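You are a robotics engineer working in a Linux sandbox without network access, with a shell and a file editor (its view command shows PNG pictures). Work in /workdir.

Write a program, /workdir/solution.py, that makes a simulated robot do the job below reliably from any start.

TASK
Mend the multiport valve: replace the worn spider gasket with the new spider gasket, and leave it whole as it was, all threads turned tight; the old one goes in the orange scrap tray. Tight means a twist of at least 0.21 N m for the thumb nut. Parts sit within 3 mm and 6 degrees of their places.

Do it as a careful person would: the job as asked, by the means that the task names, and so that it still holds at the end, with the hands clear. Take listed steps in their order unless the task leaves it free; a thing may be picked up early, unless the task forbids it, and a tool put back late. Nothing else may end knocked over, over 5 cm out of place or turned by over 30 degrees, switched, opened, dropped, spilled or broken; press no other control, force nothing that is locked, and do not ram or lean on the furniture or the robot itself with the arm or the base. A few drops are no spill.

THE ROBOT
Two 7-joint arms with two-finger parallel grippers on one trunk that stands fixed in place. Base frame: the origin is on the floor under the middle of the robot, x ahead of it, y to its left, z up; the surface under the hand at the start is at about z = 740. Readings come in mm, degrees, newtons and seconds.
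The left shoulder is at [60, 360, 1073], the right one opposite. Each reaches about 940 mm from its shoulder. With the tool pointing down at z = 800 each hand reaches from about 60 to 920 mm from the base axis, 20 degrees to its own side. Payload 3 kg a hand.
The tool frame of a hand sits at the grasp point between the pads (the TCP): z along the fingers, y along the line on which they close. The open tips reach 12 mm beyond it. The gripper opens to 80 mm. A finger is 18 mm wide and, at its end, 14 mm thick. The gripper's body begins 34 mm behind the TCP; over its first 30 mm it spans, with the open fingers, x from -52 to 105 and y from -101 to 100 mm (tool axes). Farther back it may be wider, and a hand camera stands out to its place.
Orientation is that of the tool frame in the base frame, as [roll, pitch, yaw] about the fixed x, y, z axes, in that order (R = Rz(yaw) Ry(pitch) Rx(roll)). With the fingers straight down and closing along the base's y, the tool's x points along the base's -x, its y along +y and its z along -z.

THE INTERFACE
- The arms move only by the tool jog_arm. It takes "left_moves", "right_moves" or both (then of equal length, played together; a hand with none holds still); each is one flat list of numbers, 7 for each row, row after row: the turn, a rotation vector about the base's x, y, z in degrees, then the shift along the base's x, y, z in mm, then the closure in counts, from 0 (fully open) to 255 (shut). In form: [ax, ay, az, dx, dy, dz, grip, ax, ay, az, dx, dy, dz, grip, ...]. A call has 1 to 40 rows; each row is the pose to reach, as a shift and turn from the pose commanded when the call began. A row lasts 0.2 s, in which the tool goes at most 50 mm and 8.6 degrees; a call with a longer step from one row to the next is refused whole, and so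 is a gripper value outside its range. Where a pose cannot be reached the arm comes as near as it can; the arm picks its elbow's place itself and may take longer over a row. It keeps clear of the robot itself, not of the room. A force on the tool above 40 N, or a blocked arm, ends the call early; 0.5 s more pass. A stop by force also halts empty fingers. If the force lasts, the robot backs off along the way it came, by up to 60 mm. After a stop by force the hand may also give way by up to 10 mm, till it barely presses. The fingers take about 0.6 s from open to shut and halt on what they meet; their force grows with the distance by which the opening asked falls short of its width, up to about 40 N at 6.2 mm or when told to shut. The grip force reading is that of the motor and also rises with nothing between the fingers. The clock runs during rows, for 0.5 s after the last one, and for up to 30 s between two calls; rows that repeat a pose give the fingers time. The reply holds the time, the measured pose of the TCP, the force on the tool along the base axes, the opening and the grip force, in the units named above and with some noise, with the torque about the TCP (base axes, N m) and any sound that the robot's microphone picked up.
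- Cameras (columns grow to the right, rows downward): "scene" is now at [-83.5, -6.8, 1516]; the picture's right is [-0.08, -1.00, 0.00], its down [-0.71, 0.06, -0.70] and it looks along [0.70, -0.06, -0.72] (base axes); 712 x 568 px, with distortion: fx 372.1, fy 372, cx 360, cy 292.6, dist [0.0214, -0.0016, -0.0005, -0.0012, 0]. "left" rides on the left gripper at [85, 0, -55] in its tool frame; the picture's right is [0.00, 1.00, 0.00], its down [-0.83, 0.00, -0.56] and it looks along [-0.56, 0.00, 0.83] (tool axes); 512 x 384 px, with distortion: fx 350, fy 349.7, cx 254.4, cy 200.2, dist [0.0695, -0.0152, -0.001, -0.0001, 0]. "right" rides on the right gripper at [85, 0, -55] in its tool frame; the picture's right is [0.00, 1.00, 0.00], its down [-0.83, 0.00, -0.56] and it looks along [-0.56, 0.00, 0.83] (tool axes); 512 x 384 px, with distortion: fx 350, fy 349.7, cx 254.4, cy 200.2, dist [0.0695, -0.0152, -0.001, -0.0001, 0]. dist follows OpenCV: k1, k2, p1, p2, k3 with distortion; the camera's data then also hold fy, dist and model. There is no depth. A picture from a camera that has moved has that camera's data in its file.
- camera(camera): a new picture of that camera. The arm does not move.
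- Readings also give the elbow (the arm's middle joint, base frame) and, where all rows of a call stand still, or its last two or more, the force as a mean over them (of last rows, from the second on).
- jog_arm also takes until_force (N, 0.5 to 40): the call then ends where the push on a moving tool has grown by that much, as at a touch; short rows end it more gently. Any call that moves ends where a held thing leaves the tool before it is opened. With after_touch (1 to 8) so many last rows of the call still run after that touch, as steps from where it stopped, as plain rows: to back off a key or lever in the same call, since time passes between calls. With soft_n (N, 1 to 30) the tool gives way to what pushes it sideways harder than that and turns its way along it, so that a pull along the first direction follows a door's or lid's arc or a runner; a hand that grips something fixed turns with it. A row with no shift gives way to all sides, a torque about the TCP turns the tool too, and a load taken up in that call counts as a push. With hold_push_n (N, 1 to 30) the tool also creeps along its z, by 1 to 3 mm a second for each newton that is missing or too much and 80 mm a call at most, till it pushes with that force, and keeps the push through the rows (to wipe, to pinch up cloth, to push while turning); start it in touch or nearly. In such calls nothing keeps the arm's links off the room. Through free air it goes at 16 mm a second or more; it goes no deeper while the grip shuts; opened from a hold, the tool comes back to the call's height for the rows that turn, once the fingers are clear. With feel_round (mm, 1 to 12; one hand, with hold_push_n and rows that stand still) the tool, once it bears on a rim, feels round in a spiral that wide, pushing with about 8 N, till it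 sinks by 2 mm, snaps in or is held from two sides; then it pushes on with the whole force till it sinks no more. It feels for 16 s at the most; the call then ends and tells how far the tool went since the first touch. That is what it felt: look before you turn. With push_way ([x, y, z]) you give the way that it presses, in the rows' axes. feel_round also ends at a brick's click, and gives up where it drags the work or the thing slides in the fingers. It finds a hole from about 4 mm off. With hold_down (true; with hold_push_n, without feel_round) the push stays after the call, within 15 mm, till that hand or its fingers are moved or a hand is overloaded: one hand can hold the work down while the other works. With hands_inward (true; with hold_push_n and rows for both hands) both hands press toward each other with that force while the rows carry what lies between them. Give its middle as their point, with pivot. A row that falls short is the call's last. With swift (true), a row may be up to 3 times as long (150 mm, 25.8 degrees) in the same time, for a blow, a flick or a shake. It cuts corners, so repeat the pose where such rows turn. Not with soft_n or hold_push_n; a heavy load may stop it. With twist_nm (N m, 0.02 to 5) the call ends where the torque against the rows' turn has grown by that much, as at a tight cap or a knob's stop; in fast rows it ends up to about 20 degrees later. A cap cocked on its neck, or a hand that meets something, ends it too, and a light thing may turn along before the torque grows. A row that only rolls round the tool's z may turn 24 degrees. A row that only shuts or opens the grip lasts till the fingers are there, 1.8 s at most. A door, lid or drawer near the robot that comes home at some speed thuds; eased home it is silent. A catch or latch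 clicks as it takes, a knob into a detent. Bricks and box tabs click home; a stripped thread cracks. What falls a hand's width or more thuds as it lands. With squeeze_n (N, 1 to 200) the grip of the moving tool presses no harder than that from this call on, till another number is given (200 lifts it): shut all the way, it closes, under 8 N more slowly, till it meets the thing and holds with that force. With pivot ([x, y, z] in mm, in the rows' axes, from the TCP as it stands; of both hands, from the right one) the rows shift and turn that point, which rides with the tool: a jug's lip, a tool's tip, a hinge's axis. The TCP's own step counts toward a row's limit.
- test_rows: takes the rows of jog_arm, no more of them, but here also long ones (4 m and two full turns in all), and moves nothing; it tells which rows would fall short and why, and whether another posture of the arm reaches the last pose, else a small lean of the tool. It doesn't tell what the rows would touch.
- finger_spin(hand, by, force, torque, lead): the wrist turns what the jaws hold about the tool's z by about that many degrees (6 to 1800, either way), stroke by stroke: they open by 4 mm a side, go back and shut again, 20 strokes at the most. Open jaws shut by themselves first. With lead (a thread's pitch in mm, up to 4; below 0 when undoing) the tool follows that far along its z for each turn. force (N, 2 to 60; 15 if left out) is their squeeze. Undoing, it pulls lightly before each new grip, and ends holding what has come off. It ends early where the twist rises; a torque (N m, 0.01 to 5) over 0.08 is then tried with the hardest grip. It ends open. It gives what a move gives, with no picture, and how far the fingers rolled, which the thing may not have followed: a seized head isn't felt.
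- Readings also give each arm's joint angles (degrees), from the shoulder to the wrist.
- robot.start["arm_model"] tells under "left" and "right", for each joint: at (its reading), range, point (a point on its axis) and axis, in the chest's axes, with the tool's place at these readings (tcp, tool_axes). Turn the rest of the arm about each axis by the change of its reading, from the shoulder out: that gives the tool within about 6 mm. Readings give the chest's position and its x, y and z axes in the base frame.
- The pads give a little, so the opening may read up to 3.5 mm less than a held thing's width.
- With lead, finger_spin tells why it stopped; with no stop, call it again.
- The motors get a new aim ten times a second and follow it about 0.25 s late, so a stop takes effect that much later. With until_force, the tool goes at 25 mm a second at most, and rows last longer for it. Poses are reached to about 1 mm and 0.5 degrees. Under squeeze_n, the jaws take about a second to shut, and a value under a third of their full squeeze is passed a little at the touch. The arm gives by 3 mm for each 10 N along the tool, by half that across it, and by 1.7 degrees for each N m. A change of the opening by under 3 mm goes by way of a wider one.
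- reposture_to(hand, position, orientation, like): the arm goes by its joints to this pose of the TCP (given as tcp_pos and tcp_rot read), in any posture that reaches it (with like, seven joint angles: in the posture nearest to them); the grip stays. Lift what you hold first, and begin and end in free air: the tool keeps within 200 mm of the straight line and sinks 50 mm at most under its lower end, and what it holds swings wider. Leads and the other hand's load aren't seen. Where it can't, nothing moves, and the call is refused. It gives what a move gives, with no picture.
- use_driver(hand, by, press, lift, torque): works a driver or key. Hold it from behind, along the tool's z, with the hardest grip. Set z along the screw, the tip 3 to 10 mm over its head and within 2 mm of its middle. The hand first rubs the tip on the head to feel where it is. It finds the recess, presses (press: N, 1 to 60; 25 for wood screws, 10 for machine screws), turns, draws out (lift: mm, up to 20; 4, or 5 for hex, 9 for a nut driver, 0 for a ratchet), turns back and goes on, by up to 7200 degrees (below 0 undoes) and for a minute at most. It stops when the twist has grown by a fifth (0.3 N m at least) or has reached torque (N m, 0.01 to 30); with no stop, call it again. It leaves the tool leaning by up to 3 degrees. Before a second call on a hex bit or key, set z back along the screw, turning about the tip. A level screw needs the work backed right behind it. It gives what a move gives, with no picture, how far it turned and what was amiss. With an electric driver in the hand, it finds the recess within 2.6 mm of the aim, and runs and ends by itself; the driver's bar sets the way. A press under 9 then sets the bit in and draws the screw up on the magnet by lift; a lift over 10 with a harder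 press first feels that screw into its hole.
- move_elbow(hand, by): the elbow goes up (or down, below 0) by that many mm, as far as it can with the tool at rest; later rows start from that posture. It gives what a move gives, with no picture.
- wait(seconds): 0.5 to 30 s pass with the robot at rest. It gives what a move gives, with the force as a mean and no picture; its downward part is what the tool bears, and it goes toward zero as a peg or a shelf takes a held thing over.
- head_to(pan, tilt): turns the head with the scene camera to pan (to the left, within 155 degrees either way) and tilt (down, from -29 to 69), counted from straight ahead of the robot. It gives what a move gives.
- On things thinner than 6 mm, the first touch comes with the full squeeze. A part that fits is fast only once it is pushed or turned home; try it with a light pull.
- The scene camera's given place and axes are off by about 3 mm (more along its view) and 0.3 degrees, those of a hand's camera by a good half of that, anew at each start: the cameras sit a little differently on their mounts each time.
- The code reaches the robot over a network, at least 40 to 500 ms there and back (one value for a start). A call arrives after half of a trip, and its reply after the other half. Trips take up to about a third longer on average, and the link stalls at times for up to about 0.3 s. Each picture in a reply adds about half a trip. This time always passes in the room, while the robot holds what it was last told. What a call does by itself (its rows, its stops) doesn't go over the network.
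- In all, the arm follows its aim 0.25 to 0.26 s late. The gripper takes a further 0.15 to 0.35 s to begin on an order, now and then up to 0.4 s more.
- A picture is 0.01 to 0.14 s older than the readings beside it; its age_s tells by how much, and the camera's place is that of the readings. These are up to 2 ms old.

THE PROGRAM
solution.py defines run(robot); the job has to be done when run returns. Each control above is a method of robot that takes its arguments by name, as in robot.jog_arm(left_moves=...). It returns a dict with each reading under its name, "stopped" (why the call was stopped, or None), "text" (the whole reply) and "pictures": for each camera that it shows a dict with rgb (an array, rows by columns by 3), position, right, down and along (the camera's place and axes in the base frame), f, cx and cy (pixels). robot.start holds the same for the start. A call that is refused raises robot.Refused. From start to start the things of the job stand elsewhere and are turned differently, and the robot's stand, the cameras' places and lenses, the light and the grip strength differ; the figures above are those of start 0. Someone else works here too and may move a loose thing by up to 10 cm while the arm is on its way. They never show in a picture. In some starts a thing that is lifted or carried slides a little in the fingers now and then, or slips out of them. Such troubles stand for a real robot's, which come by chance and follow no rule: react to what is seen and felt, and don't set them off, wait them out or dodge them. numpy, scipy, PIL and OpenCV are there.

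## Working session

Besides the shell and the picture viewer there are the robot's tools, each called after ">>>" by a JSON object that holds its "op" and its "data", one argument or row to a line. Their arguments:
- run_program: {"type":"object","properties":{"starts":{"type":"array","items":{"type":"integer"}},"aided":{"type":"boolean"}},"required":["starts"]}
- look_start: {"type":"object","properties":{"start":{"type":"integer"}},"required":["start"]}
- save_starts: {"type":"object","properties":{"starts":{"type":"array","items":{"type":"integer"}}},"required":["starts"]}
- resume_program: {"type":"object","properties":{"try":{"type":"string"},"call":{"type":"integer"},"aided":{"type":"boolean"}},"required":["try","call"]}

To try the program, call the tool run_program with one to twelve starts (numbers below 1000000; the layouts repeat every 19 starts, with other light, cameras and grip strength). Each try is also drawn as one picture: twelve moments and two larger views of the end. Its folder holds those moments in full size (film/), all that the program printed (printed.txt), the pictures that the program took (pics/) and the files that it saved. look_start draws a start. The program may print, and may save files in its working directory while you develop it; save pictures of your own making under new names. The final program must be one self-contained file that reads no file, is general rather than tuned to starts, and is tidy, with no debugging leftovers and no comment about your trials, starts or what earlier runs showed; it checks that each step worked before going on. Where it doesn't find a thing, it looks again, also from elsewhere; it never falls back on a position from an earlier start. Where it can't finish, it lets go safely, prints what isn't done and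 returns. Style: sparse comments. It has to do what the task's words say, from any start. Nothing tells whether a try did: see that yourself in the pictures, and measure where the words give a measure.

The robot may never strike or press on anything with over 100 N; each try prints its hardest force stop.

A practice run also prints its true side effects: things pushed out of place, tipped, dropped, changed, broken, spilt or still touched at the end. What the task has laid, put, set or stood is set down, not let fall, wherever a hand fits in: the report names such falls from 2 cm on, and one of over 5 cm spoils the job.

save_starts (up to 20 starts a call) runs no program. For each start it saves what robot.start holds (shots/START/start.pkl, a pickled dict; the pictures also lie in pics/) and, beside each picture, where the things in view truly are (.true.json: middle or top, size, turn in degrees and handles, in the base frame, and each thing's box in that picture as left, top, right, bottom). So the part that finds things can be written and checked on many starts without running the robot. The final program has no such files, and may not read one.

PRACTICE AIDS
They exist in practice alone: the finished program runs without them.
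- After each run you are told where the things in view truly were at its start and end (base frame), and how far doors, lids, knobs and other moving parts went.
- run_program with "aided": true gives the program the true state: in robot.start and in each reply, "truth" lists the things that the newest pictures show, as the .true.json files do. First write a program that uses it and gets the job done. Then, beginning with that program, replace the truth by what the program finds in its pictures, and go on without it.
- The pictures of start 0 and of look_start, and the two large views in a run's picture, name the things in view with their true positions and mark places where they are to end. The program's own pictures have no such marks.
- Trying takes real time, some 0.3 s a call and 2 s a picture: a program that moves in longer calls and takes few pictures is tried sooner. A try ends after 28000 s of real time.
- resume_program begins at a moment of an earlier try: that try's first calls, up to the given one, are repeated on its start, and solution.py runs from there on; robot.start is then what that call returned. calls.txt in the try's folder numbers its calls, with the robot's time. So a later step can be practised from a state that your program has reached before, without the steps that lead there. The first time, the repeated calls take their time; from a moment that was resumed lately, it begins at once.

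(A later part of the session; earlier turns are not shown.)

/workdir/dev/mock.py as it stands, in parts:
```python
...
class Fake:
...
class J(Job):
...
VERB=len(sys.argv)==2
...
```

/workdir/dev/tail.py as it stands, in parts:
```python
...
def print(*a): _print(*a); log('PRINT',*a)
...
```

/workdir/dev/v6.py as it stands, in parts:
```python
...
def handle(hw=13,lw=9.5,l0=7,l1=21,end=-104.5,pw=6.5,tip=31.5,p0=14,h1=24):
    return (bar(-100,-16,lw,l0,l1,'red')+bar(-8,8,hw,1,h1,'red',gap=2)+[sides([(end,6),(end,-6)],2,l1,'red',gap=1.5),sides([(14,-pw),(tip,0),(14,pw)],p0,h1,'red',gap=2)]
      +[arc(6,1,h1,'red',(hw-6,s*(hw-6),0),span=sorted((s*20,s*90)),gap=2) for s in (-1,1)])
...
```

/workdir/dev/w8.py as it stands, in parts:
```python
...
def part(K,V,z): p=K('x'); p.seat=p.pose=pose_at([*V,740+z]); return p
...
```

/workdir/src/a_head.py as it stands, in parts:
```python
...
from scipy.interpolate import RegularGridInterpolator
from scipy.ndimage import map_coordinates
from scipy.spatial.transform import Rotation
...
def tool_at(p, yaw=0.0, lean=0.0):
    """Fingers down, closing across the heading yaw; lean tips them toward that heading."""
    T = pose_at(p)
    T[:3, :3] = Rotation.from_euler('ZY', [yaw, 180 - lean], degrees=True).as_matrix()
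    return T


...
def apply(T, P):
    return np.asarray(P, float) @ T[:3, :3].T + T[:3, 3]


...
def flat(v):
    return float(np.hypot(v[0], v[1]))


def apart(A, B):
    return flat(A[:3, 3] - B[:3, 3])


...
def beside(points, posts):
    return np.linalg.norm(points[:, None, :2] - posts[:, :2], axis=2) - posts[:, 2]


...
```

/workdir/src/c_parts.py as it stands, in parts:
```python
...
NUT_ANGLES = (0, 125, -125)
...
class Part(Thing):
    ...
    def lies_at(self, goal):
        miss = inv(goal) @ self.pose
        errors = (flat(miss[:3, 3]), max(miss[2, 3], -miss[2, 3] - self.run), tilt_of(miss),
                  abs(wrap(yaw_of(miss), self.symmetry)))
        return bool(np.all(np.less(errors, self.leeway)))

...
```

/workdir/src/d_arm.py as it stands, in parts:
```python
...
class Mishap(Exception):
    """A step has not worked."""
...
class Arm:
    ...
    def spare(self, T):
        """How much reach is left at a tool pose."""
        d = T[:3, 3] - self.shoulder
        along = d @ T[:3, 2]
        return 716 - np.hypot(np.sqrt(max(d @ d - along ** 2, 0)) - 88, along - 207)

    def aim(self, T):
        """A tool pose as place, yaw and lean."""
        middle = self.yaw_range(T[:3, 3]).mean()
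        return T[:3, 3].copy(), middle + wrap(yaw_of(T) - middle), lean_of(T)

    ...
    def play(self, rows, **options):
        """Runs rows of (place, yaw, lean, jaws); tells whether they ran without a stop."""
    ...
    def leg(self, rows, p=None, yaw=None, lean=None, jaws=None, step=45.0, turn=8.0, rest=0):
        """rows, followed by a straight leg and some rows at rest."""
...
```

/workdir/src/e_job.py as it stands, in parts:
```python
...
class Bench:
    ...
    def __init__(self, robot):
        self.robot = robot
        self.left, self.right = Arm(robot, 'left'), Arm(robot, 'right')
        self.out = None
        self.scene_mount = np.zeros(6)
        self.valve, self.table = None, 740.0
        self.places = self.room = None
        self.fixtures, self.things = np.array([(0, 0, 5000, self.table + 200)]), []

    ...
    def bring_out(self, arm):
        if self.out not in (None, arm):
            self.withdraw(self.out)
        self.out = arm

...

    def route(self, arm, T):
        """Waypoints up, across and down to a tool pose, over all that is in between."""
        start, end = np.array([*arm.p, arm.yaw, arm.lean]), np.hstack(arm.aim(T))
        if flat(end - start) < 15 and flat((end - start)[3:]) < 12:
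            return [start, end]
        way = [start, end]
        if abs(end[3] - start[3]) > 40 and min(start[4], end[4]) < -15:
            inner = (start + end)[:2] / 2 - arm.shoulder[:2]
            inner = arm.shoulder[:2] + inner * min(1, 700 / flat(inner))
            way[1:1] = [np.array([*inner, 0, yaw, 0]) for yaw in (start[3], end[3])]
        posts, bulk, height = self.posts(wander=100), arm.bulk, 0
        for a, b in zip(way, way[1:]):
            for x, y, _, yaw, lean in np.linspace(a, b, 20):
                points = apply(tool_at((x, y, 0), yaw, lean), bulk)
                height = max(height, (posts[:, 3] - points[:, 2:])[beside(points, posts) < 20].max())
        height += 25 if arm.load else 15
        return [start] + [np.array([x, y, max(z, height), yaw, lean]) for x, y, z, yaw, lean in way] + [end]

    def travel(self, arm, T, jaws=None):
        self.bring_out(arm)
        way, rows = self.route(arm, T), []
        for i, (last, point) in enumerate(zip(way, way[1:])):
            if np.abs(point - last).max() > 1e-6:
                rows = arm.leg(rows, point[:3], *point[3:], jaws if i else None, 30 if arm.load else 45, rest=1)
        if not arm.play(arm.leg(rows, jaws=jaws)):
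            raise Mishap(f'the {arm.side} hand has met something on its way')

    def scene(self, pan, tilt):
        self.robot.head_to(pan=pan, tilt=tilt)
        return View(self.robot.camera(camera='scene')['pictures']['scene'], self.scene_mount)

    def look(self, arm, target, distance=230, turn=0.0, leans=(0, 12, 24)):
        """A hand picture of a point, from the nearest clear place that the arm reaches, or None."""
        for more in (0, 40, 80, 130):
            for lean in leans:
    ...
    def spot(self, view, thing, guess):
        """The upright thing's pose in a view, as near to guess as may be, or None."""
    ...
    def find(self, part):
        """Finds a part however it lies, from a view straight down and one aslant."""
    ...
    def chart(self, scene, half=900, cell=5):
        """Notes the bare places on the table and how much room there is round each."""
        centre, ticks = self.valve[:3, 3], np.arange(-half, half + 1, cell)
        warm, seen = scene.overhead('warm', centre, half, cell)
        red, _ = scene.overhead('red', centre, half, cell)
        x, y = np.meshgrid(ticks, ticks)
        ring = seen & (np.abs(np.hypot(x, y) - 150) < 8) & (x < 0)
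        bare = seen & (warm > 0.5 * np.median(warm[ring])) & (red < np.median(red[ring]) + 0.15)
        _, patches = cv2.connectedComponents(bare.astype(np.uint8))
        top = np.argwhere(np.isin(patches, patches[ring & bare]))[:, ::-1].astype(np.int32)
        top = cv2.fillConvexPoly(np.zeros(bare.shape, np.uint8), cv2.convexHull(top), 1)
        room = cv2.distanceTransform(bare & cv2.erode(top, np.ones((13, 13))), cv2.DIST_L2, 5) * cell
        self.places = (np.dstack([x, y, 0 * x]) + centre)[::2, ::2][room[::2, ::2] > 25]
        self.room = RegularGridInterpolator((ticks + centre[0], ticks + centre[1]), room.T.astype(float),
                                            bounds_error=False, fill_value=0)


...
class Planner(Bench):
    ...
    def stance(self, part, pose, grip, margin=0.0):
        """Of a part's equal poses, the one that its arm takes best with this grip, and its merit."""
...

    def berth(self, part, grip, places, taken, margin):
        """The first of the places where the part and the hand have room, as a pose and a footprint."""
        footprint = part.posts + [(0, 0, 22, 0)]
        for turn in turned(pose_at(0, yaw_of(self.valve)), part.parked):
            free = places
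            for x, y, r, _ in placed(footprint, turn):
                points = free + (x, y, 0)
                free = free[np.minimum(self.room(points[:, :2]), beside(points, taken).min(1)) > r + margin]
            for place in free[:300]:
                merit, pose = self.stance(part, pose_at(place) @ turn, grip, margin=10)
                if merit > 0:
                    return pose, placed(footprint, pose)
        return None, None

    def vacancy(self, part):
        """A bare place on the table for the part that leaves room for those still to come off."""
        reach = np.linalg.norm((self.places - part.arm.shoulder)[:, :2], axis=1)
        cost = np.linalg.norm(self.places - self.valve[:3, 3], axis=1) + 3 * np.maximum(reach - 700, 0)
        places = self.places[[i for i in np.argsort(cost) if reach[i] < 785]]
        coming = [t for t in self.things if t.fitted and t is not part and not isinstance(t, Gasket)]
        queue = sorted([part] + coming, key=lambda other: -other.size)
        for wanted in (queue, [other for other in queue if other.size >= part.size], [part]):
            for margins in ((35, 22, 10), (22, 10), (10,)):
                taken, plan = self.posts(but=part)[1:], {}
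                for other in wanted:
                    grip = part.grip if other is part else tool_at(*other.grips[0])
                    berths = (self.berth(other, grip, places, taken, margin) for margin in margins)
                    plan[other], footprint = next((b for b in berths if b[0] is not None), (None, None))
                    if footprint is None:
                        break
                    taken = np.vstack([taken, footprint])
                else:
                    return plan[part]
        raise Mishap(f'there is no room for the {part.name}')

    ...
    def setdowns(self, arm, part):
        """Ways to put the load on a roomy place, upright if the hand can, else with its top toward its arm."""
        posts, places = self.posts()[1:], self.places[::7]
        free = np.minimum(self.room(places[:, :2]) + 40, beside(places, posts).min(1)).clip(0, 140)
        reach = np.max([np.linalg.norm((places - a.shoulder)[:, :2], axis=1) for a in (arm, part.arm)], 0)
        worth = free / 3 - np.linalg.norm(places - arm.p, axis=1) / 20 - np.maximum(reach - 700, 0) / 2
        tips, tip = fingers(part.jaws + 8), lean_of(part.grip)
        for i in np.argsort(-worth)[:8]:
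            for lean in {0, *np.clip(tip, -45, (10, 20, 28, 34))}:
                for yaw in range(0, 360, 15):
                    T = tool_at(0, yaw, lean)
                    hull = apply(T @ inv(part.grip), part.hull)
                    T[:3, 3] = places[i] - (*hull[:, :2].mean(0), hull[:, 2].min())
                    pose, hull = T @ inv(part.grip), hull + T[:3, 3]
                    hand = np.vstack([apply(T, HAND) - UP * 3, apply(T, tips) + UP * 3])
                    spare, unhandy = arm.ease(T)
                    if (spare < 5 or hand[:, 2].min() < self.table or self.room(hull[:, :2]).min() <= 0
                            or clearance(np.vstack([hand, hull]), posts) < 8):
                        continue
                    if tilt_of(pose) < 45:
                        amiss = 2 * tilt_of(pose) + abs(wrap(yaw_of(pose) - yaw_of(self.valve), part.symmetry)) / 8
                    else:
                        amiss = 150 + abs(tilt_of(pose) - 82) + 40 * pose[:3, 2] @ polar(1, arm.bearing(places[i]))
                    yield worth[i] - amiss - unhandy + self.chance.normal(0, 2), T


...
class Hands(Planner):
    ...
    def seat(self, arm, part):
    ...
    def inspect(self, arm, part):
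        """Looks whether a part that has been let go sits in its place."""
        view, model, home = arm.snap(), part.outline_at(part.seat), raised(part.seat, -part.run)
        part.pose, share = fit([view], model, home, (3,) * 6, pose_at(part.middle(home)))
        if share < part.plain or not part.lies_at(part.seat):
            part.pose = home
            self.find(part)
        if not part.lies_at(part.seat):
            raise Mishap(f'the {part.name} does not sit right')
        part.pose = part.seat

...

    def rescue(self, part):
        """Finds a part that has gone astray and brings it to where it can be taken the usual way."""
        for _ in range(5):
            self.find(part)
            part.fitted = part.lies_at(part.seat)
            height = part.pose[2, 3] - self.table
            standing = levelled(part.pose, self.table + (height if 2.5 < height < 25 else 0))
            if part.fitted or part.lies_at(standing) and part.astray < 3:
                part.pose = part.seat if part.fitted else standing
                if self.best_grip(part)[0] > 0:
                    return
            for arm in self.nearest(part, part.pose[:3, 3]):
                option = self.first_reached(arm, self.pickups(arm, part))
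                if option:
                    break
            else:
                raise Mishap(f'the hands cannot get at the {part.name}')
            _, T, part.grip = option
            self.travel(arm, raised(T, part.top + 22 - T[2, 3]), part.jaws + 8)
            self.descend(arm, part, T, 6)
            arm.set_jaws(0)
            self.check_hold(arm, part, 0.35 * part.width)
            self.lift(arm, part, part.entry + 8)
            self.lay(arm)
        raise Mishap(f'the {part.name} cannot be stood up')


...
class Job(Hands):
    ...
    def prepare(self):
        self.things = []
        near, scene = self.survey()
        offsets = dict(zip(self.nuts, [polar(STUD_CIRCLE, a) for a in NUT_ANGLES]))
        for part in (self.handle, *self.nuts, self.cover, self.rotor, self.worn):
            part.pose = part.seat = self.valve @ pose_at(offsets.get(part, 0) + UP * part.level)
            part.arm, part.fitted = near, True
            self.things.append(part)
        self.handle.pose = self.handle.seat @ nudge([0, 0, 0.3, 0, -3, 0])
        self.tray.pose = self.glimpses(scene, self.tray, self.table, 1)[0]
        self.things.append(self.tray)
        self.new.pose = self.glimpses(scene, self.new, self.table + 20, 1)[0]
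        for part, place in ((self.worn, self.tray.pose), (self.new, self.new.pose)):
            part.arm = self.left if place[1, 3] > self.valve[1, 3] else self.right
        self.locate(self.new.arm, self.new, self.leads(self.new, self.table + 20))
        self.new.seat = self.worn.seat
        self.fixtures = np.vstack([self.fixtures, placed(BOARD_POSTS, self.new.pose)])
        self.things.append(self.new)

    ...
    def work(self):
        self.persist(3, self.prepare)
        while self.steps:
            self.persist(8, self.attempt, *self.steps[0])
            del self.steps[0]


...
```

```bash
cd /workdir; for s in 1 6 9 14; do echo "=== $s"; grep -v '^#\|^     >>\|   pair' runs/025_start$s/log.txt | grep 'MISHAP\|DROP\|found\|option\|RECOV' | sed 's/np.float64//g;s/array//g;s/\(\.[0-9]\)[0-9]\{4,\}\(e-[0-9]*\)\?/\1/g' | cut -c1-200; done
```

```text
=== 1
!! MISHAP in set_down the thumb nut 1 has slipped out
-- found thumb nut 1 [622.55 244.54 747.57] yaw -44.6 tilt 71.8 axis [ 0.7  -0.65  0.31]  | est-true [ 0.38  1.54 -0.14] dyaw -6.6 true [634.0, 232.0, 753.0] yaw -38.0 tilt 74
-- option left (-176, (([639.24, 229.  , 758.04]), (-84.5), (3.2)), (75.0))
-- option left (-63, (([582.8 , 138.3 , 770.72]), (-30.0), (34.0)), False)
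-- found thumb nut 1 [560.59 134.6  748.58] yaw -12.3 tilt 74.7 axis [0.94 0.2  0.26]  | est-true [ 0.64 -0.06  0.08] dyaw 8.7 true [576.0, 138.0, 753.0] yaw 9.0 tilt 74
-- option left (-31, (([583.25, 139.32, 754.93]), (-168.0), (14.6)), (-59.9))
-- option left (-9, (([571.84, 109.15, 767.26]), (-210.0), (-44.9)), False)
-- found thumb nut 1 [567.17 112.88 739.82] yaw -103.7 tilt 1.1 axis [-0.01 -0.02  1.  ]  | est-true [ 0.    0.59 -0.18] dyaw 2.3 true [567.0, 112.0, 757.0] yaw -46.0 tilt 0
-- found thumb nut 1 [590.65  -2.86 749.18] yaw 9.1 tilt 69.3 axis [-0.81 -0.47  0.35]  | est-true [-1.09 -0.86  1.2 ] dyaw 5.1 true [578.0, -10.0, 754.0] yaw 34.0 tilt 90
-- option right (-35, (([571.26, -14.16, 762.18]), (203.8), (-54.4)), (15.0))
-- option right (15, (([571.54, 106.04, 765.79]), (90.0), (15.0)), False)
-- found thumb nut 1 [599.01 116.46 745.45] yaw -105.7 tilt 67.4 axis [-0.4   0.83  0.38]  | est-true [ 1.19  1.59 -1.01] dyaw -12.7 true [591.0, 129.0, 753.0] yaw -63.0 tilt 74
-- option right (-31, (([589.39, 136.41, 756.19]), (113.2), (-22.3)), (45.0))
-- option right (1, (([580.46, 140.06, 767.44]), (60.0), (34.0)), False)
-- found thumb nut 1 [578.49 134.68 739.41] yaw 165.8 tilt 1.2 axis [-0.02 -0.01  1.  ]  | est-true [ 1.22 -0.58 -0.6 ] dyaw -1.2 true [577.0, 135.0, 757.0] yaw 257.0 tilt 0
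** DROP thumb nut 1 (([ 760.27, -279.95,  809.96]), (83.5), (-40.0))
-- found thumb nut 1 [ 829.9  -155.68  747.15] yaw 63.8 tilt 72.0 axis [-0.45 -0.84  0.31]  | est-true [ 1.28  1.06 -0.6 ] dyaw -2.2 true [821.0, -171.0, 753.0] yaw 246.0 tilt 74
-- option right (-35, (([ 819.14, -175.81,  760.57]), (63.8), (11.9)), (-59.9))
-- option right (-11, (([ 757.83, -267.81,  770.52]), (150.0), (-44.9)), False)
-- found thumb nut 1 [ 756.53 -264.69  739.68] yaw 134.8 tilt 1.2 axis [-0.02 -0.01  1.  ]  | est-true [ 0.2   0.22 -0.33] dyaw 0.8 true [756.0, -265.0, 757.0] yaw -16.0 tilt 0
** RECOVERED 654.0
** DROP thumb nut 1 (([ 770.27, -319.95,  836.52]), (94.8), (-45.0))
-- found thumb nut 1 [ 768.94 -258.84  771.37] yaw 94.2 tilt 126.7 axis [ 0.06  0.8  -0.6 ]  | est-true [0.97 0.76 0.21] dyaw -12.8 true [769.0, -246.0, 761.0] yaw 77.0 tilt 126
-- option right (-147, (([ 770.4 , -239.64,  757.03]), (76.0), (-7.9)), (120.0))
-- option right (-109, (([ 624.22, -656.45,  755.53]), (149.9), (27.9)), False)
-- found thumb nut 1 [ 681.33 -748.69  754.17] yaw 139.0 tilt 87.8 axis [-0.76  0.65  0.04]  | est-true [0.46 0.4  0.82] dyaw 0.0 true [668.0, -738.0, 754.0] yaw 139.0 tilt 90
-- option right (-28, (([ 663.17, -733.04,  756.58]), (139.0), (-42.9)), (45.0))
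-- option right (16, (([ 630.12, -670.05,  766.96]), (-15.0), (34.0)), False)
-- found thumb nut 1 [ 627.22 -668.58  740.04] yaw -30.2 tilt 0.4 axis [-0.01  0.    1.  ]  | est-true [0.11 0.48 0.04] dyaw 0.8 true [627.0, -669.0, 757.0] yaw 59.0 tilt 0
** RECOVERED 857.4
** DROP thumb nut 1 (([ 730.27, -289.95,  823.64]), (99.5), (-40.0))
-- found thumb nut 1 [ 755.59 -235.14  773.74] yaw 95.4 tilt 179.1 axis [ 0.02  0.   -1.  ]  | est-true [ 0.87 -0.12 -0.26] dyaw 4.4 true [755.0, -235.0, 757.0] yaw -29.0 tilt 180
-- option right (-155, (([ 755.98, -235.12,  752.74]), (5.3), (0.9)), (180.0))
-- option right (-191, (([ 758.92, -268.59,  758.74]), (135.0), (27.9)), False)
-- found thumb nut 1 [ 747.47 -265.18  775.34] yaw -29.7 tilt 178.3 axis [ 0.02  0.02 -1.  ]  | est-true [-0.11  0.08  1.35] dyaw 4.3 true [748.0, -265.0, 757.0] yaw 116.0 tilt 180
-- option right (-156, (([ 748.07, -264.82,  755.85]), (-29.7), (15.8)), (-165.0))
-- option right (-151, (([ 628.18, -670.39,  760.38]), (15.0), (-44.9)), False)
-- found thumb nut 1 [ 661.61 -653.86  748.09] yaw 14.1 tilt 73.2 axis [-0.89 -0.36  0.29]  | est-true [ 0.51  0.06 -0.  ] dyaw 7.1 true [646.0, -660.0, 753.0] yaw 217.0 tilt 75
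-- option right (-29, (([ 640.29, -662.44,  756.52]), (23.2), (28.2)), (-44.9))
-- option right (41, (([ 629.09, -659.13,  764.63]), (150.0), (-44.9)), False)
-- found thumb nut 1 [ 631.37 -659.05  740.24] yaw 105.0 tilt 1.5 axis [-0.02  0.01  1.  ]  | est-true [-0.03  0.13  0.23] dyaw 1.0 true [631.0, -659.0, 757.0] yaw 14.0 tilt 0
** RECOVERED 1085.3
=== 6
** DROP thumb nut 1 (([610.24, 279.89, 800.45]), (-10.8), (-45.0))
-- found thumb nut 1 [645.85 318.51 748.62] yaw -58.6 tilt 72.4 axis [-0.07 -0.95  0.3 ]  | est-true [-0.39  0.36  0.77] dyaw 9.4 true [645.0, 302.0, 753.0] yaw 82.0 tilt 74
-- option left (-29, (([644.1 , 295.71, 755.89]), (87.8), (27.3)), (-45.0))
-- option left (24, (([690.24, 669.89, 764.19]), (-120.0), (-45.0)), False)
-- found thumb nut 1 [690.13 671.37 739.94] yaw 105.1 tilt 1.1 axis [-0.01 -0.02  1.  ]  | est-true [ 0.01  0.08 -0.06] dyaw 1.1 true [690.0, 671.0, 757.0] yaw 224.0 tilt 0
** RECOVERED 315.1
** DROP thumb nut 1 (([610.24, 279.89, 824.85]), (27.3), (29.9))
-- found thumb nut 1 [649.18 257.14 748.34] yaw 44.4 tilt 71.6 axis [-0.3  -0.9   0.32]  | est-true [0.02 0.86 0.7 ] dyaw 6.4 true [644.0, 241.0, 753.0] yaw 68.0 tilt 74
-- option left (-44, (([641.89, 235.57, 755.91]), (61.7), (10.4)), (-59.9))
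!! MISHAP in rescue the fingers have landed on something at the thumb nut 1
-- found thumb nut 1 [648.98 257.03 748.54] yaw 52.4 tilt 71.6 axis [-0.31 -0.9   0.32]  | est-true [-0.21  0.76  0.91] dyaw 14.4 true [644.0, 241.0, 753.0] yaw 68.0 tilt 74
-- option left (-33, (([641.66, 235.47, 756.11]), (65.6), (11.2)), (-59.9))
!! MISHAP in rescue the fingers have landed on something at the thumb nut 1
-- found thumb nut 1 [649.   257.13 748.5 ] yaw 56.5 tilt 71.6 axis [-0.31 -0.9   0.32]  | est-true [-0.25  0.88  0.86] dyaw -11.5 true [644.0, 241.0, 753.0] yaw 68.0 tilt 74
-- option left (-62, (([641.58, 235.6 , 756.07]), (57.8), (11.0)), (-59.9))
!! MISHAP in rescue the fingers have landed on something at the thumb nut 1
-- found thumb nut 1 [648.8  256.98 748.6 ] yaw 61.7 tilt 71.6 axis [-0.31 -0.9   0.32]  | est-true [-0.46  0.73  0.97] dyaw -6.3 true [644.0, 241.0, 753.0] yaw 68.0 tilt 74
-- option left (-40, (([641.37, 235.45, 756.18]), (61.6), (10.4)), (-59.9))
!! MISHAP in rescue the fingers have landed on something at the thumb nut 1
-- found thumb nut 1 [649.01 257.07 748.52] yaw 63.6 tilt 71.8 axis [-0.3  -0.9   0.31]  | est-true [-0.12  0.76  0.83] dyaw -4.4 true [644.0, 241.0, 753.0] yaw 68.0 tilt 74
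-- option left (-35, (([641.76, 235.45, 756.02]), (63.6), (11.0)), (-59.9))
!! MISHAP in rescue the fingers have landed on something at the thumb nut 1
-- found thumb nut 1 [648.81 257.03 748.44] yaw 64.0 tilt 71.4 axis [-0.31 -0.9   0.32]  | est-true [-0.38  0.78  0.85] dyaw -4.0 true [644.0, 241.0, 753.0] yaw 68.0 tilt 74
-- option left (-36, (([641.48, 235.5 , 756.08]), (63.9), (10.7)), (-59.9))
!! MISHAP in rescue the fingers have landed on something at the thumb nut 1
-- found thumb nut 1 [648.86 256.9  748.39] yaw 64.6 tilt 71.8 axis [-0.31 -0.9   0.31]  | est-true [-0.35  0.62  0.7 ] dyaw -3.4 true [644.0, 241.0, 753.0] yaw 68.0 tilt 74
-- option left (-41, (([641.5 , 235.32, 755.89]), (64.6), (11.2)), (-59.9))
!! MISHAP in rescue the fingers have landed on something at the thumb nut 1
-- found thumb nut 1 [649.06 257.15 748.2 ] yaw 64.7 tilt 71.5 axis [-0.31 -0.9   0.32]  | est-true [-0.19  0.91  0.59] dyaw -3.3 true [644.0, 241.0, 753.0] yaw 68.0 tilt 74
-- option left (-38, (([641.65, 235.63, 755.82]), (64.6), (11.0)), (-59.9))
!! MISHAP in rescue the fingers have landed on something at the thumb nut 1
=== 9
** DROP thumb nut 1 (([648.95,  79.7 , 830.53]), (132.1), (29.9))
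-- found thumb nut 1 [678.02 -15.42 757.23] yaw 80.8 tilt 91.6 axis [ 0.13  0.99 -0.03]  | est-true [-1.75 -0.57  0.76] dyaw -10.2 true [682.0, 2.0, 756.0] yaw -89.0 tilt 94
-- option right None
-- option left None
!! MISHAP in rescue the hands cannot get at the thumb nut 1
-- found thumb nut 1 [681.39 -15.04 753.4 ] yaw 88.1 tilt 85.2 axis [0.02 1.   0.08]  | est-true [-0.24 -0.1  -1.16] dyaw -2.9 true [682.0, 2.0, 756.0] yaw -89.0 tilt 94
-- option right (-81, (([681.91,   8.87, 762.93]), (128.1), (-55.3)), (29.9))
-- option right (20, (([ 692.04, -617.45,  764.93]), (-30.0), (29.9)), False)
-- found thumb nut 1 [ 715.74 -611.27  756.12] yaw 9.0 tilt 90.3 axis [-0.99 -0.15 -0.01]  | est-true [-1.07  0.21  2.03] dyaw -1.0 true [700.0, -614.0, 754.0] yaw 190.0 tilt 90
-- option right (-46, (([ 692.  , -614.83,  755.99]), (168.5), (-45.4)), (45.0))
-- option right (25, (([ 680.11, -630.96,  766.72]), (-30.0), (34.0)), False)
-- found thumb nut 1 [ 672.68 -636.94  740.35] yaw 75.6 tilt 1.6 axis [-0.02  0.02  1.  ]  | est-true [-1.68  0.39  0.34] dyaw 0.6 true [674.0, -637.0, 757.0] yaw 255.0 tilt 0
** RECOVERED 418.3
** DROP thumb nut 1 (([ 626.38, -146.53,  925.3 ]), (78.2), (7.0))
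-- found thumb nut 1 [ 625.39 -144.59  740.86] yaw 63.0 tilt 1.3 axis [-0.02 -0.01  1.  ]  | est-true [-1.96  0.27  0.86] dyaw -12.0 true [627.0, -145.0, 757.0] yaw -15.0 tilt 0
-- option right (-16, (([ 625.39, -144.59,  764.3 ]), (32.9), (29.9)), (29.9))
-- option right (23, (([ 698.95, -620.3 ,  764.3 ]), (-45.0), (29.9)), False)
-- found thumb nut 1 [ 699.17 -622.3   741.23] yaw -29.9 tilt 1.7 axis [-0.02  0.02  1.  ]  | est-true [-1.22  0.03  1.22] dyaw 2.1 true [700.0, -622.0, 757.0] yaw 268.0 tilt 0
** RECOVERED 539.4
** DROP thumb nut 1 (([648.95,  79.7 , 827.72]), (148.6), (-40.0))
!! MISHAP in find the thumb nut 1 is not found
PRINT Stopped: the thumb nut 1 is not found. Not done: take off the handle, take off the thumb nut 1, take off the thumb nut 2, take off the thumb nut 3, take off the cover, take off the rotor, scrap 
=== 14
** DROP thumb nut 1 (([ 606.25, -134.58,  925.09]), (116.8), (7.0))
!! MISHAP in find the thumb nut 1 is not found
PRINT Stopped: the thumb nut 1 is not found. Not done: take off the handle, take off the thumb nut 1, take off the thumb nut 2, take off the thumb nut 3, take off the cover, take off the rotor, scrap 
```

```bash
cd /workdir && grep -n -B14 'MISHAP' runs/025_start6/log.txt | sed -n 1,34p | grep -v pair | cut -c1-220; grep -B8 -A3 'MISHAP\|PRINT' runs/025_start1/log.txt | grep -v pair | cut -c1-220; ls runs/025_start6/film runs/025_start6/pics | tail -30
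```

```text
211--- found thumb nut 1 [649.18 257.14 748.34] yaw 44.4 tilt 71.6 axis [-0.3  -0.9   0.32]  | est-true [0.02 0.86 0.7 ] dyaw 6.4 true [644.0, 241.0, 753.0] yaw 68.0 tilt 74
212--- lies_at thumb nut 1 False [-122.7   217.31  -94.84] yaw 44.3 tilt 71.6 q 0.89  | est-true [0.02 0.86 0.7 ] dyaw 6.4 true [644.0, 241.0, 753.0] yaw 68.0 tilt 74
213--- lies_at thumb nut 1 False [0. 0. 0.] yaw 0.0 tilt 71.6 q 0.89  | est-true [0.02 0.86 0.7 ] dyaw 6.4 true [644.0, 241.0, 753.0] yaw 68.0 tilt 74
214-#130 test_rows every row is in reach
215--- option left (-44, (array([641.89, 235.57, 755.91]), np.float64(61.757532896427506), np.float64(10.40892472387406)), np.float64(-59.999999999999986))
216-#131 368.4 jog left_mo=15 p[641.1 238.0 793.0] r[179.9 10.5 -118.1] F[0.9 -0.1 0.1] Mz0.01 w48.8 g0.0 j7 75.7
217-#132 369.5 jog left_mo=2 p[642.2 234.9 796.0] r[-180.0 10.6 -118.2] F[-0.6 0.3 0.6] Mz-0.02 w48.8 g0.1 j7 76.0
218-#133 370.6 jog left_mo=2 p[642.0 236.2 796.0] r[-179.8 10.1 -118.6] F[-0.1 0.1 -0.3] Mz0.01 w48.8 g0.0 j7 74.9
219-#134 372.8 jog left_mo=10,until_f=5 p[642.4 235.6 775.2] r[-179.7 10.1 -118.6] F[0.5 0.2 2.1] Mz0.02 w48.8 g0.8 j7 74.8
220-     >> stopped in row 7 (left hand): the force on the tool changed by as much as was asked; the commanded pose now lies on the row's line, as far along as the tool got
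221:!! MISHAP in rescue the fingers have landed on something at the thumb nut 1
--
240--- found thumb nut 1 [648.98 257.03 748.54] yaw 52.4 tilt 71.6 axis [-0.31 -0.9   0.32]  | est-true [-0.21  0.76  0.91] dyaw 14.4 true [644.0, 241.0, 753.0] yaw 68.0 tilt 74
241--- lies_at thumb nut 1 False [-122.91  217.2   -94.64] yaw 52.3 tilt 71.6 q 0.95  | est-true [-0.21  0.76  0.91] dyaw 14.4 true [644.0, 241.0, 753.0] yaw 68.0 tilt 74
242--- lies_at thumb nut 1 False [-0. -0.  0.] yaw 0.0 tilt 71.6 q 0.95  | est-true [-0.21  0.76  0.91] dyaw 14.4 true [644.0, 241.0, 753.0] yaw 68.0 tilt 74
243-#142 test_rows every row is in reach
244--- option left (-33, (array([641.66, 235.47, 756.11]), np.float64(65.67457844278766), np.float64(11.247788361250683)), np.float64(-59.999999999999986))
245-#143 409.4 jog left_mo=15 p[642.5 235.3 795.8] r[180.0 11.3 -114.0] F[0.0 -0.5 0.3] Mz0.01 w49.1 g0.0 j7 81.5
246-#144 410.6 jog left_mo=2 p[641.5 235.1 794.7] r[-180.0 11.3 -114.5] F[-0.1 0.1 0.0] Mz0.01 w49.1 g0.1 j7 81.1
247-#145 412.6 jog left_mo=10,until_f=5 p[641.2 234.7 775.4] r[-179.9 11.3 -114.5] F[0.6 -0.5 0.2] Mz0.01 w49.1 g0.3 j7 81.0
248-     >> stopped in row 7 (left hand): the force on the tool changed by as much as was asked; the commanded pose now lies on the row's line, as far along as the tool got
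249:!! MISHAP in rescue the fingers have landed on something at the thumb nut 1
--
#51 162.9 jog right_m=29 p[772.8 -59.7 867.7] r[179.9 -0.4 38.2] F[3.2 -0.3 0.0] Mz0.0 w28.9 g33.0 j7 -179.1
#52 170.2 jog right_m=29 p[772.0 -60.3 868.7] r[179.8 -0.2 38.0] F[-1.5 -2.7 -0.2] Mz0.0 w29.0 g33.7 j7 -179.2
#53 174.6 jog right_m=13 p[772.8 -59.9 867.3] r[179.6 -0.1 180.0] F[0.6 -0.8 0.5] Mz-0.03 w28.1 g32.9 j7 28.1
#54 176.1 jog right_m=4,until_f=10 p[772.6 -59.9 873.4] r[179.6 -0.2 180.0] F[0.6 0.1 -0.6] Mz0.01 w28.1 g33.0 j7 28.1
#55 177.3 jog right_m=3,until_f=15 p[772.5 -60.1 887.9] r[179.6 -0.1 180.0] F[0.1 0.0 0.6] Mz0.04 w28.1 g32.7 j7 28.0
== set_down
#56 181.1 jog right_m=19 p[591.2 110.4 916.7] r[180.0 0.1 149.8] F[1.3 1.2 -1.0] Mz-0.01 w0.1 g19.8 j7 77.0
     >> heard: thud, thud | stopped in row 15 (right hand): the held thing left the tool; the commanded pose is now the measured one
!! MISHAP in set_down the thumb nut 1 has slipped out
PRINT Trouble: the thumb nut 1 has slipped out.
== free_hand
#57 182.5 jog right_m=2 p[591.1 110.2 918.5] r[179.8 0.2 149.8] F[-0.6 -0.4 0.1] Mz0.04 w13.9 g0.0 j7 76.9
#58 183.8 jog right_m=3 p[590.8 109.9 948.0] r[179.8 0.2 149.8] F[0.0 0.6 -0.5] Mz-0.01 w13.9 g0.0 j7 76.5
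--
#119 371.0 jog right_m=2 p[589.8 110.3 795.8] r[179.9 -0.1 150.0] F[-0.4 0.1 0.3] Mz-0.01 w40.9 g0.0 j7 58.6
#120 373.3 jog right_m=8,until_f=5 p[589.8 110.1 765.5] r[179.9 -0.1 150.0] F[-0.9 -0.9 -0.3] Mz0.03 w40.9 g0.1 j7 58.4
-- reach_for thumb nut 1 [589.42 110.11 740.18] yaw -30.0 tilt 0.0 q [0.8  0.86]  | est-true [0.42 0.11 0.18] dyaw -14.0 true [589.0, 110.0, 757.0] yaw -76.0 tilt 0
== take thumb nut 1
#121 374.7 jog right_m=2 p[589.7 110.1 765.0] r[179.9 -0.1 150.0] F[-0.1 -0.3 -0.3] Mz0.0 w28.5 g32.7 j7 58.4
#122 376.1 jog right_m=4,until_f=15 p[589.2 109.4 785.3] r[179.9 -0.1 150.0] F[0.2 0.2 -0.3] Mz0.0 w28.5 g32.9 j7 58.6
#123 378.4 jog right_m=28 p[590.2 108.6 927.1] r[179.9 0.2 154.3] F[0.4 0.0 -0.8] Mz0.01 w0.1 g19.4 j7 56.9
     >> stopped in row 8 (right hand): the held thing left the tool; the commanded pose is now the measured one
PRINT Trouble: the thumb nut 1 has slipped out.
== free_hand
#124 379.6 jog right_m=2 p[590.5 108.1 926.9] r[179.9 0.2 154.3] F[0.2 0.3 -0.8] Mz0.0 w14.1 g0.0 j7 56.9
#125 380.9 jog right_m=3 p[590.6 107.9 957.0] r[179.9 0.2 154.3] F[0.1 0.3 0.3] Mz0.01 w14.1 g0.1 j7 57.5
160_left.json
160_left.png
172_left.json
172_left.png
174_left.json
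174_left.png
184_left.json
184_left.png
187_left.json
187_left.png
196_left.json
196_left.png
199_left.json
199_left.png
208_left.json
208_left.png
211_left.json
211_left.png
221_left.json
221_left.png
224_left.json
224_left.png
233_left.json
233_left.png
236_left.json
236_left.png
246_left.json
246_left.png
249_left.json
249_left.png
```

```bash
cd /workdir && ls -d runs/016* runs/017* runs/018* runs/02*; for r in runs/0{16,17,18,20,21,22,23,25}*; do [ -f $r/log.txt ] && echo "$r $(grep -c 'held thing left' $r/log.txt) fumbles $(grep -c 'FUMBLE' $r/log.txt) $(grep 'PRINT.*slipped' $r/log.txt | sed 's/PRINT Trouble: the //;s/ has slipped out.//' | tr '\n' ',')"; done
```

```text
runs/016_start0
runs/016_start12
runs/016_start13
runs/016_start17
runs/016_start2
runs/016_start4
runs/016_start5
runs/016_start7
runs/017_start0
runs/017_start12
runs/017_start17
runs/017_start2
runs/018_start0
runs/018_start12
runs/018_start17
runs/018_start2
runs/020_start0
runs/021_start0
runs/021_start12
runs/021_start17
runs/021_start2
runs/022_start0
runs/022_start13
runs/022_start5
runs/022_start7
runs/023_start1
runs/023_start14
runs/023_start6
runs/023_start9
runs/024_start6
runs/025_start1
runs/025_start14
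runs/025_start6
runs/025_start9
runs/016_start0 0 fumbles 0 
runs/016_start12 0 fumbles 0 
runs/016_start13 0 fumbles 0 
runs/016_start17 0 fumbles 0 
runs/016_start2 0 fumbles 0 
runs/016_start4 0 fumbles 0 
runs/016_start5 0 fumbles 0 
runs/016_start7 0 fumbles 0 
runs/017_start0 2 fumbles 0 thumb nut 1,thumb nut 3,
runs/017_start12 0 fumbles 0 
runs/017_start17 0 fumbles 0 
runs/017_start2 1 fumbles 0 thumb nut 1,
runs/018_start0 1 fumbles 0 cover,
runs/018_start12 0 fumbles 0 
runs/018_start17 0 fumbles 0 
runs/018_start2 2 fumbles 0 handle,PRINT Not done: the thumb nut 2,
runs/020_start0 0 fumbles 0 
runs/021_start0 1 fumbles 0 cover,rotor,thumb nut 1,
runs/021_start12 0 fumbles 0 
runs/021_start17 0 fumbles 0 
runs/021_start2 0 fumbles 0 rotor,
runs/022_start0 0 fumbles 0 
runs/022_start13 0 fumbles 0 
runs/022_start5 0 fumbles 0 
runs/022_start7 0 fumbles 0 
runs/023_start1 0 fumbles 4 thumb nut 2,cover,cover,rotor,
runs/023_start14 1 fumbles 2 thumb nut 3,
runs/023_start6 0 fumbles 7 handle,thumb nut 2,rotor,worn gasket,rotor,thumb nut 3,
runs/023_start9 0 fumbles 6 cover,cover,rotor,thumb nut 2,thumb nut 2,
runs/025_start1 2 fumbles 0 thumb nut 1,thumb nut 1,
runs/025_start14 0 fumbles 0 
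runs/025_start6 0 fumbles 0 
runs/025_start9 0 fumbles 0 
```

```bash
cd /workdir && python3 dev/mock.py 0 2 12 17 5 13 | cut -c1-330 && python3 -c "
import cv2,numpy as np
cv2.imwrite('dev/m.png',np.vstack([cv2.imread(f'/tmp/plan{n}.png') for n in (0,12,17,5)]))"
```

```text
0 [ 680. -110.] right [1, 4, 3] t 755 calls 245 pics 48 minspare 99 plan s 0.2 handle[-10. 240.] thumb [  90. -190.] thumb [  90. -270.] thumb [ -90. -530.] cover[  70. -600.] rotor[ -30. -200.]
2 [ 730. -110.] right [1, 4, 3] t 766 calls 245 pics 48 minspare 99 plan s 0.2 handle[-40. 180.] thumb [ -90. -380.] thumb [   0. -650.] thumb [-110.  150.] cover[   0. -240.] rotor[ -50. -540.]
12 [780. -60.] right [1, 4, 3] t 910 calls 312 pics 48 minspare 99 plan s 0.4 handle[-120. -160.] <thumb -30> thumb [-100.  170.] swing 72 thumb [-130.  110.] thumb [-110. -320.] cover[ -50. -470.] rotor[ -20. -640.] <worn  12> <thumb -30> <thumb -30> swing 72
17 [680.  40.] left [1, 4, 3] t 758 calls 245 pics 48 minspare 99 plan s 0.3 handle[ 70. 210.] thumb [-90. 170.] thumb [ -90. -170.] thumb [ -90. -250.] cover[ 60. 630.] rotor[-80. 570.]
5 [780.  40.] left [1, 4, 3] t 952 calls 335 pics 48 minspare 99 plan s 0.3 handle[-30. 660.] <thumb -30> thumb [-110. -150.] swing 58 thumb [-50. 720.] thumb [-110.  340.] cover[-60. 210.] rotor[-70. 570.] <thumb -30> <thumb -30> swing 58
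13 [ 780. -110.] right [1, 4, 3] t 894 calls 307 pics 48 minspare 99 plan s 0.2 handle[-100. -310.] <thumb -30> thumb [-100.  170.] swing 78 thumb [-110.  230.] thumb [-120. -120.] cover[ -10. -560.] rotor[ -30. -200.] <worn  12> <thumb -30> <thumb -30> swing 78
```

View /workdir/dev/m.png

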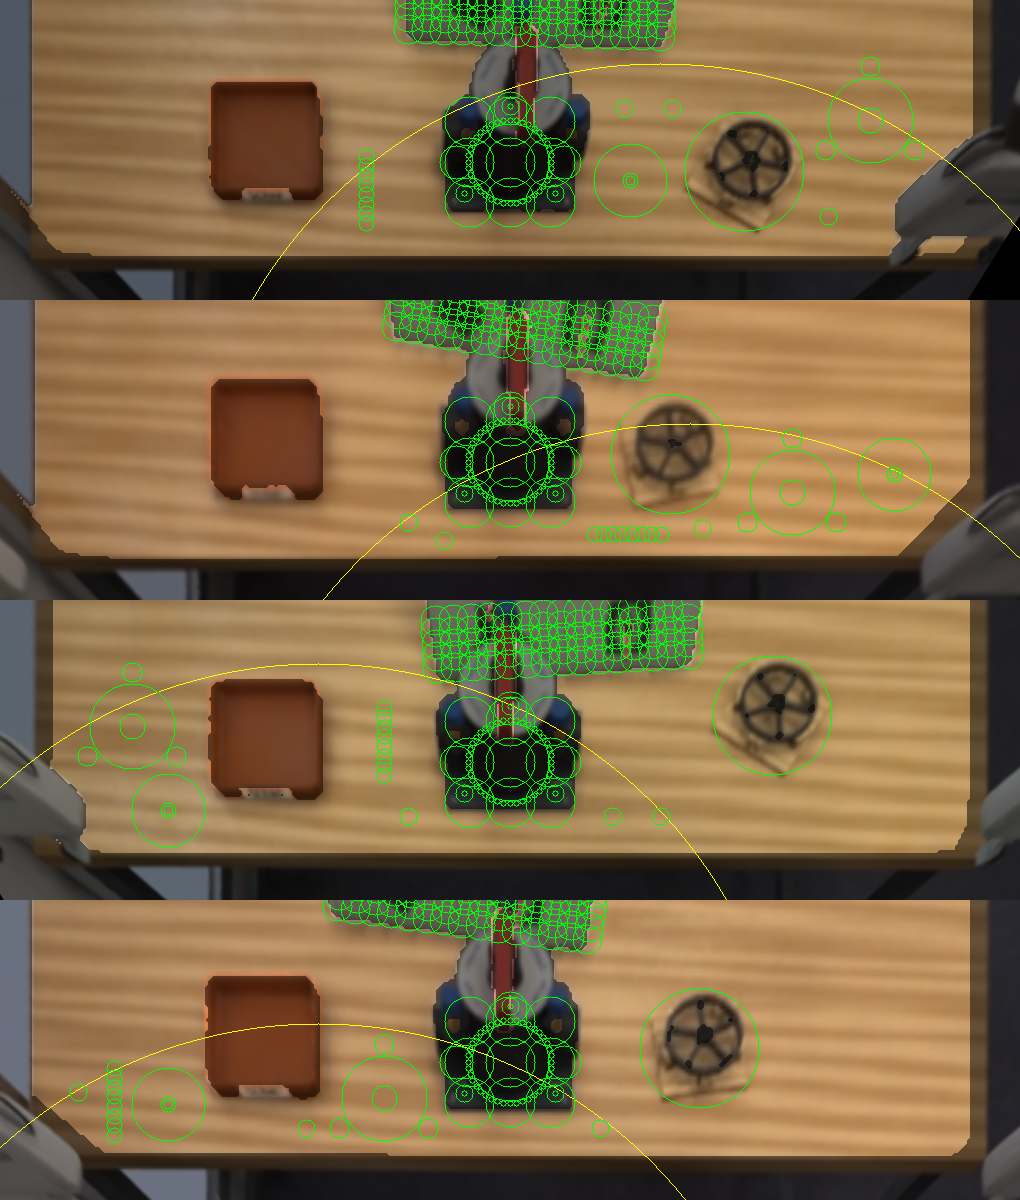

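```bash
cd /workdir && cp -r src /tmp/src_025 && python3 - <<'E'
p='src/e_job.py'; s=open(p).read()
a=s.index("    def route(self, arm, T):"); b=s.index("    def scene(self")
s=s[:a]+'''    def route(self, arm, T):
        """Waypoints up, across and down to a tool pose, over all that is in between. A load is kept low."""
        start, end = np.array([*arm.p, arm.yaw, arm.lean]), np.hstack(arm.aim(T))
        if flat(end - start) < 15 and flat((end - start)[3:]) < 12:
            return np.array([start, end])
        way = [start, end]
        if abs(end[3] - start[3]) > 40 and min(start[4], end[4]) < -15:
            inner = (start + end)[:2] / 2 - arm.shoulder[:2]
            inner = arm.shoulder[:2] + inner * min(1, 700 / flat(inner))
            way[1:1] = [np.array([*inner, 0, yaw, 0]) for yaw in (start[3], end[3])]
        way = np.vstack([np.linspace(a, b, 20, endpoint=False) for a, b in zip(way, way[1:])] + [end])
        posts, bulk, needed = self.posts(wander=100), arm.bulk, []
        for x, y, _, yaw, lean in way:
            points = apply(tool_at((x, y, 0), yaw, lean), bulk)
            needed.append((posts[:, 3] - points[:, 2:])[beside(points, posts) < 20].max())
        if arm.load:
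            needed = np.ceil(maximum_filter1d(needed, 3) / 10 + 2) * 10
            way[:, 2] = np.minimum(np.maximum.accumulate(needed.clip(start[2])),
                                   np.maximum.accumulate(needed.clip(end[2])[::-1])[::-1])
        else:
            way[:, 2] = np.linspace(*np.maximum((start[2], end[2]), max(needed) + 15), len(way))
        bends = np.r_[True, np.abs(np.diff(way, 2, axis=0)).max(1) > 1e-6, True]
        return np.vstack([start, way[bends], end])

    def travel(self, arm, T, jaws=None):
        self.bring_out(arm)
        way, rows = self.route(arm, T), []
        for i, (last, point) in enumerate(zip(way, way[1:])):
            if np.abs(point - last).max() > 1e-6:
                rows = arm.leg(rows, point[:3], *point[3:], jaws if i else None, 30 if arm.load else 45, rest=1)
        if not arm.play(arm.leg(rows, jaws=jaws)):
            raise Mishap(f'the {arm.side} hand has met something on its way')

'''+s[b:]
s=s.replace("self.places = self.room = None","self.places = self.brink = self.room = None")
s=s.replace('''        """Notes the bare places on the table and how much room there is round each."""''','''        """Notes the bare places on the table, the room round each and how far it is from the edge."""''')
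s=s.replace('''        self.places = (np.dstack([x, y, 0 * x]) + centre)[::2, ::2][room[::2, ::2] > 25]
''','''        roomy = (room > 25) & (x % 10 == 0) & (y % 10 == 0)
        self.places = np.dstack([x, y, 0 * x])[roomy] + centre
        self.brink = cv2.distanceTransform(top, cv2.DIST_L2, 5)[roomy] * cell
''')
a=s.index("    def vacancy(self, part):"); b=s.index("        coming = ")
s=s[:a]+'''    def handy_places(self, part):
        """The places that the part's arm reaches; first those near its seat and far from the edge."""
        reach = np.linalg.norm((self.places - part.arm.shoulder)[:, :2], axis=1)
        cost = np.linalg.norm(self.places - part.seat[:3, 3], axis=1)
        cost += 3 * (reach - 730).clip(0) + 4 * (150 - self.brink).clip(0)
        return self.places[[i for i in np.argsort(cost) if reach[i] < 785]]

    def vacancy(self, part):
        """A bare place on the table for the part that leaves room for those still to come off."""
'''+s[b:]
s=s.replace("berths = (self.berth(other, grip, places, taken, margin) for margin in margins)","berths = (self.berth(other, grip, taken, margin) for margin in margins)")
s=s.replace('''    def berth(self, part, grip, places, taken, margin):
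        """The first of the places where the part and the hand have room, as a pose and a footprint."""
        footprint = part.posts + [(0, 0, 22, 0)]
''','''    def berth(self, part, grip, taken, margin):
        """The handiest place where the part and the hand have room, as a pose and a footprint."""
        places, footprint = self.handy_places(part), part.posts + [(0, 0, 22, 0)]
''')
# order: handy_places before berth
a=s.index("    def handy_places"); b=s.index("    def vacancy"); h=s[a:b]; s=s[:a]+s[b:]
s=s.replace("    def berth(",h+"    def berth(")
s=s.replace('''        worth = free / 3 - np.linalg.norm(places - arm.p, axis=1) / 20 - np.maximum(reach - 700, 0) / 2
''','''        worth = free / 3 - np.linalg.norm(places - arm.p, axis=1) / 20
        worth -= (reach - 730).clip(0) / 2 + (150 - self.brink[::7]).clip(0) / 3
''')
s=s.replace('''        self.handle.pose = self.handle.seat @ nudge''','''        for nut, angle in zip(self.nuts[1:], NUT_ANGLES[1:]):
            arm = self.left if angle > 0 else self.right
            if arm.spare(nut.seat @ tool_at(*nut.grips[0])) > 20:
                nut.arm = arm
        self.handle.pose = self.handle.seat @ nudge''')
s=s.replace('''    def rescue(self, part):''','''    def look_round(self, part):
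        """Sees where the loose things near a part are now."""
        for other in self.things:
            if other is not part and not other.fitted and apart(other.pose, part.pose) < 250:
                view = self.look(self.out, apply(other.pose, (0, 0, 15)))
                pose = view and self.spot(view, other, other.pose)
                if pose is not None:
                    other.pose = pose

    def rescue(self, part):''')
s=s.replace('''            self.find(part)
            part.fitted = part.lies_at(part.seat)
''','''            self.find(part)
            self.look_round(part)
            part.fitted = part.lies_at(part.seat)
''')
open(p,'w').write(s)
p='src/a_head.py'; s=open(p).read()
s=s.replace("from scipy.ndimage import map_coordinates","from scipy.ndimage import map_coordinates, maximum_filter1d")
open(p,'w').write(s)
E
python3 dev/mock.py 0 2 12 17 5 13 | cut -c1-330 && python3 -c "
import cv2,numpy as np
cv2.imwrite('dev/m.png',np.vstack([cv2.imread(f'/tmp/plan{n}.png') for n in (0,2,12,17,5,13)]))"
```

```text
0 [ 680. -110.] right [1, 4, 3] t 786 calls 250 pics 48 minspare 99 plan s 0.3 handle[-10. 240.] thumb [  90. -190.] thumb [ 50. 180.] thumb [  90. -270.] cover[  70. -600.] rotor[ -30. -200.]
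2 [ 730. -110.] right [1, 4, 3] t 795 calls 249 pics 48 minspare 99 plan s 0.1 handle[-40. 180.] thumb [ -50. -390.] thumb [ 20. 230.] thumb [ -90. -450.] cover[   0. -240.] rotor[ -30. -560.]
12 [780. -60.] right [1, 4, 3] t 954 calls 318 pics 48 minspare 99 plan s 0.3 handle[-120. -160.] <thumb -30> thumb [-100.  170.] swing 72 thumb [-30. 190.] thumb [  40. -400.] cover[ -40. -500.] rotor[ -40. -650.] <worn  12> <thumb -30> <thumb -30> swing 72
17 [680.  40.] left [1, 4, 3] t 793 calls 250 pics 48 minspare 99 plan s 0.3 handle[ 80. 180.] thumb [140. 240.] thumb [-70. 230.] thumb [ -30. -180.] cover[ 60. 630.] rotor[-80. 570.]
5 [780.  40.] left [1, 4, 3] t 981 calls 341 pics 48 minspare 99 plan s 0.4 handle[-60. 690.] <thumb -30> thumb [-100. -150.] swing 58 thumb [-110.  520.] thumb [ -40. -460.] cover[-60. 210.] rotor[-20. 590.] <thumb -30> <thumb -30> swing 58
Trouble: the hand cannot get at the thumb nut 1.Traceback (most recent call last):
  File "/workdir/dev/mock.py", line 68, in <module>
    try: job.work()
         ~~~~~~~~^^
  File "/workdir/src/e_job.py", line 703, in work
    self.persist(8, self.attempt, *self.steps[0])
    ~~~~~~~~~~~~^^^^^^^^^^^^^^^^^^^^^^^^^^^^^^^^^
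  File "/workdir/src/e_job.py", line 690, in persist
    return action(*arguments)
  File "/workdir/src/e_job.py", line 680, in attempt
    self.rescue(part)
    ~~~~~~~~~~~^^^^^^
  File "/workdir/src/e_job.py", line 592, in rescue
    option = self.first_reached(arm, self.pickups(arm, part))
  File "/workdir/src/e_job.py", line 308, in first_reached
    if arm.reaches(self.route(arm, option[1])[1:]):
       ~~~~~~~~~~~^^^^^^^^^^^^^^^^^^^^^^^^^^^^^^^^
  File "/workdir/src/d_arm.py", line 140, in reaches
    return 'fall short' not in self.robot.test_rows(**self.encode(rows))['text']
                               ^^^^^^^^^^^^^^^^^^^^
AttributeError: 'Fake' object has no attribute 'test_rows'
```

```bash
cd /workdir && cat > /tmp/dbg.py <<'E'
import sys; sys.argv=['x']
exec(open('/workdir/dev/mock.py').read().split("VERB=")[0]); VERB=True
robot=Fake(13); job=J(robot); spots=[]; parked=[]; tours=[]
try: job.work()
except Exception as e: print(e)
print(spots)
n=job.nuts[0]; 
for t in job.things: print(t.name,t.pose[:3,3],t.fitted,t.arm.side if getattr(t,'arm',0) else '')
for lean in n.leans:
    g=tool_at(*n.grips[0],lean); print(lean,job.stance(n,n.pose,g)[0],job.stance(n,n.goal,g)[0])
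E
python3 /tmp/dbg.py | cut -c1-400
```

```text
   grip handle right [ 779.2 -110.   892. ] 0 3 52
   grip thumb nut 1 right [ 872. -110.  867.] 210 -30 40
   grip thumb nut 2 left [727.2 -34.6 867. ] -60 0 29
   grip thumb nut 3 right [ 727.2 -185.4  867. ] 60 0 114
   grip cover right [ 780. -110.  869.] 0 0 42
   grip rotor right [ 780. -110.  886.] 90 0 42
   grip worn gasket left [754.1 -91.2 812.5] -36 12 13
   grip new gasket right [ 810.5 -472.5  772.5] 0 0 39
   grip rotor right [ 750. -310.  819.] 90 0 110
   grip cover right [ 770. -670.  781.] 0 0 24
Trouble: the hand cannot get at the thumb nut 1.
'Fake' object has no attribute 'test_rows'
['handle[ -90. -320.]', '<thumb -30>', 'thumb [-60. 170.]', 'swing 78', 'thumb [-40. 240.]', 'thumb [-110.  210.]', 'cover[ -10. -560.]', 'rotor[ -30. -200.]', '<worn  12>']
handle [ 690. -430.  740.] False right
thumb nut 1 [720.  60. 740.] False right
thumb nut 2 [740. 130. 740.] False left
thumb nut 3 [670. 100. 740.] False right
cover [ 780. -110.  828.] True right
rotor [ 780. -110.  807.] True right
worn gasket [795.  287.5 744. ] False left
scrap tray [795.  287.5 740. ] False 
new gasket [ 780. -110.  800.] True right
0 103.83525384727676 -47.11468651621135
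-30 -0.05221378852839109 101.2534881757702
```

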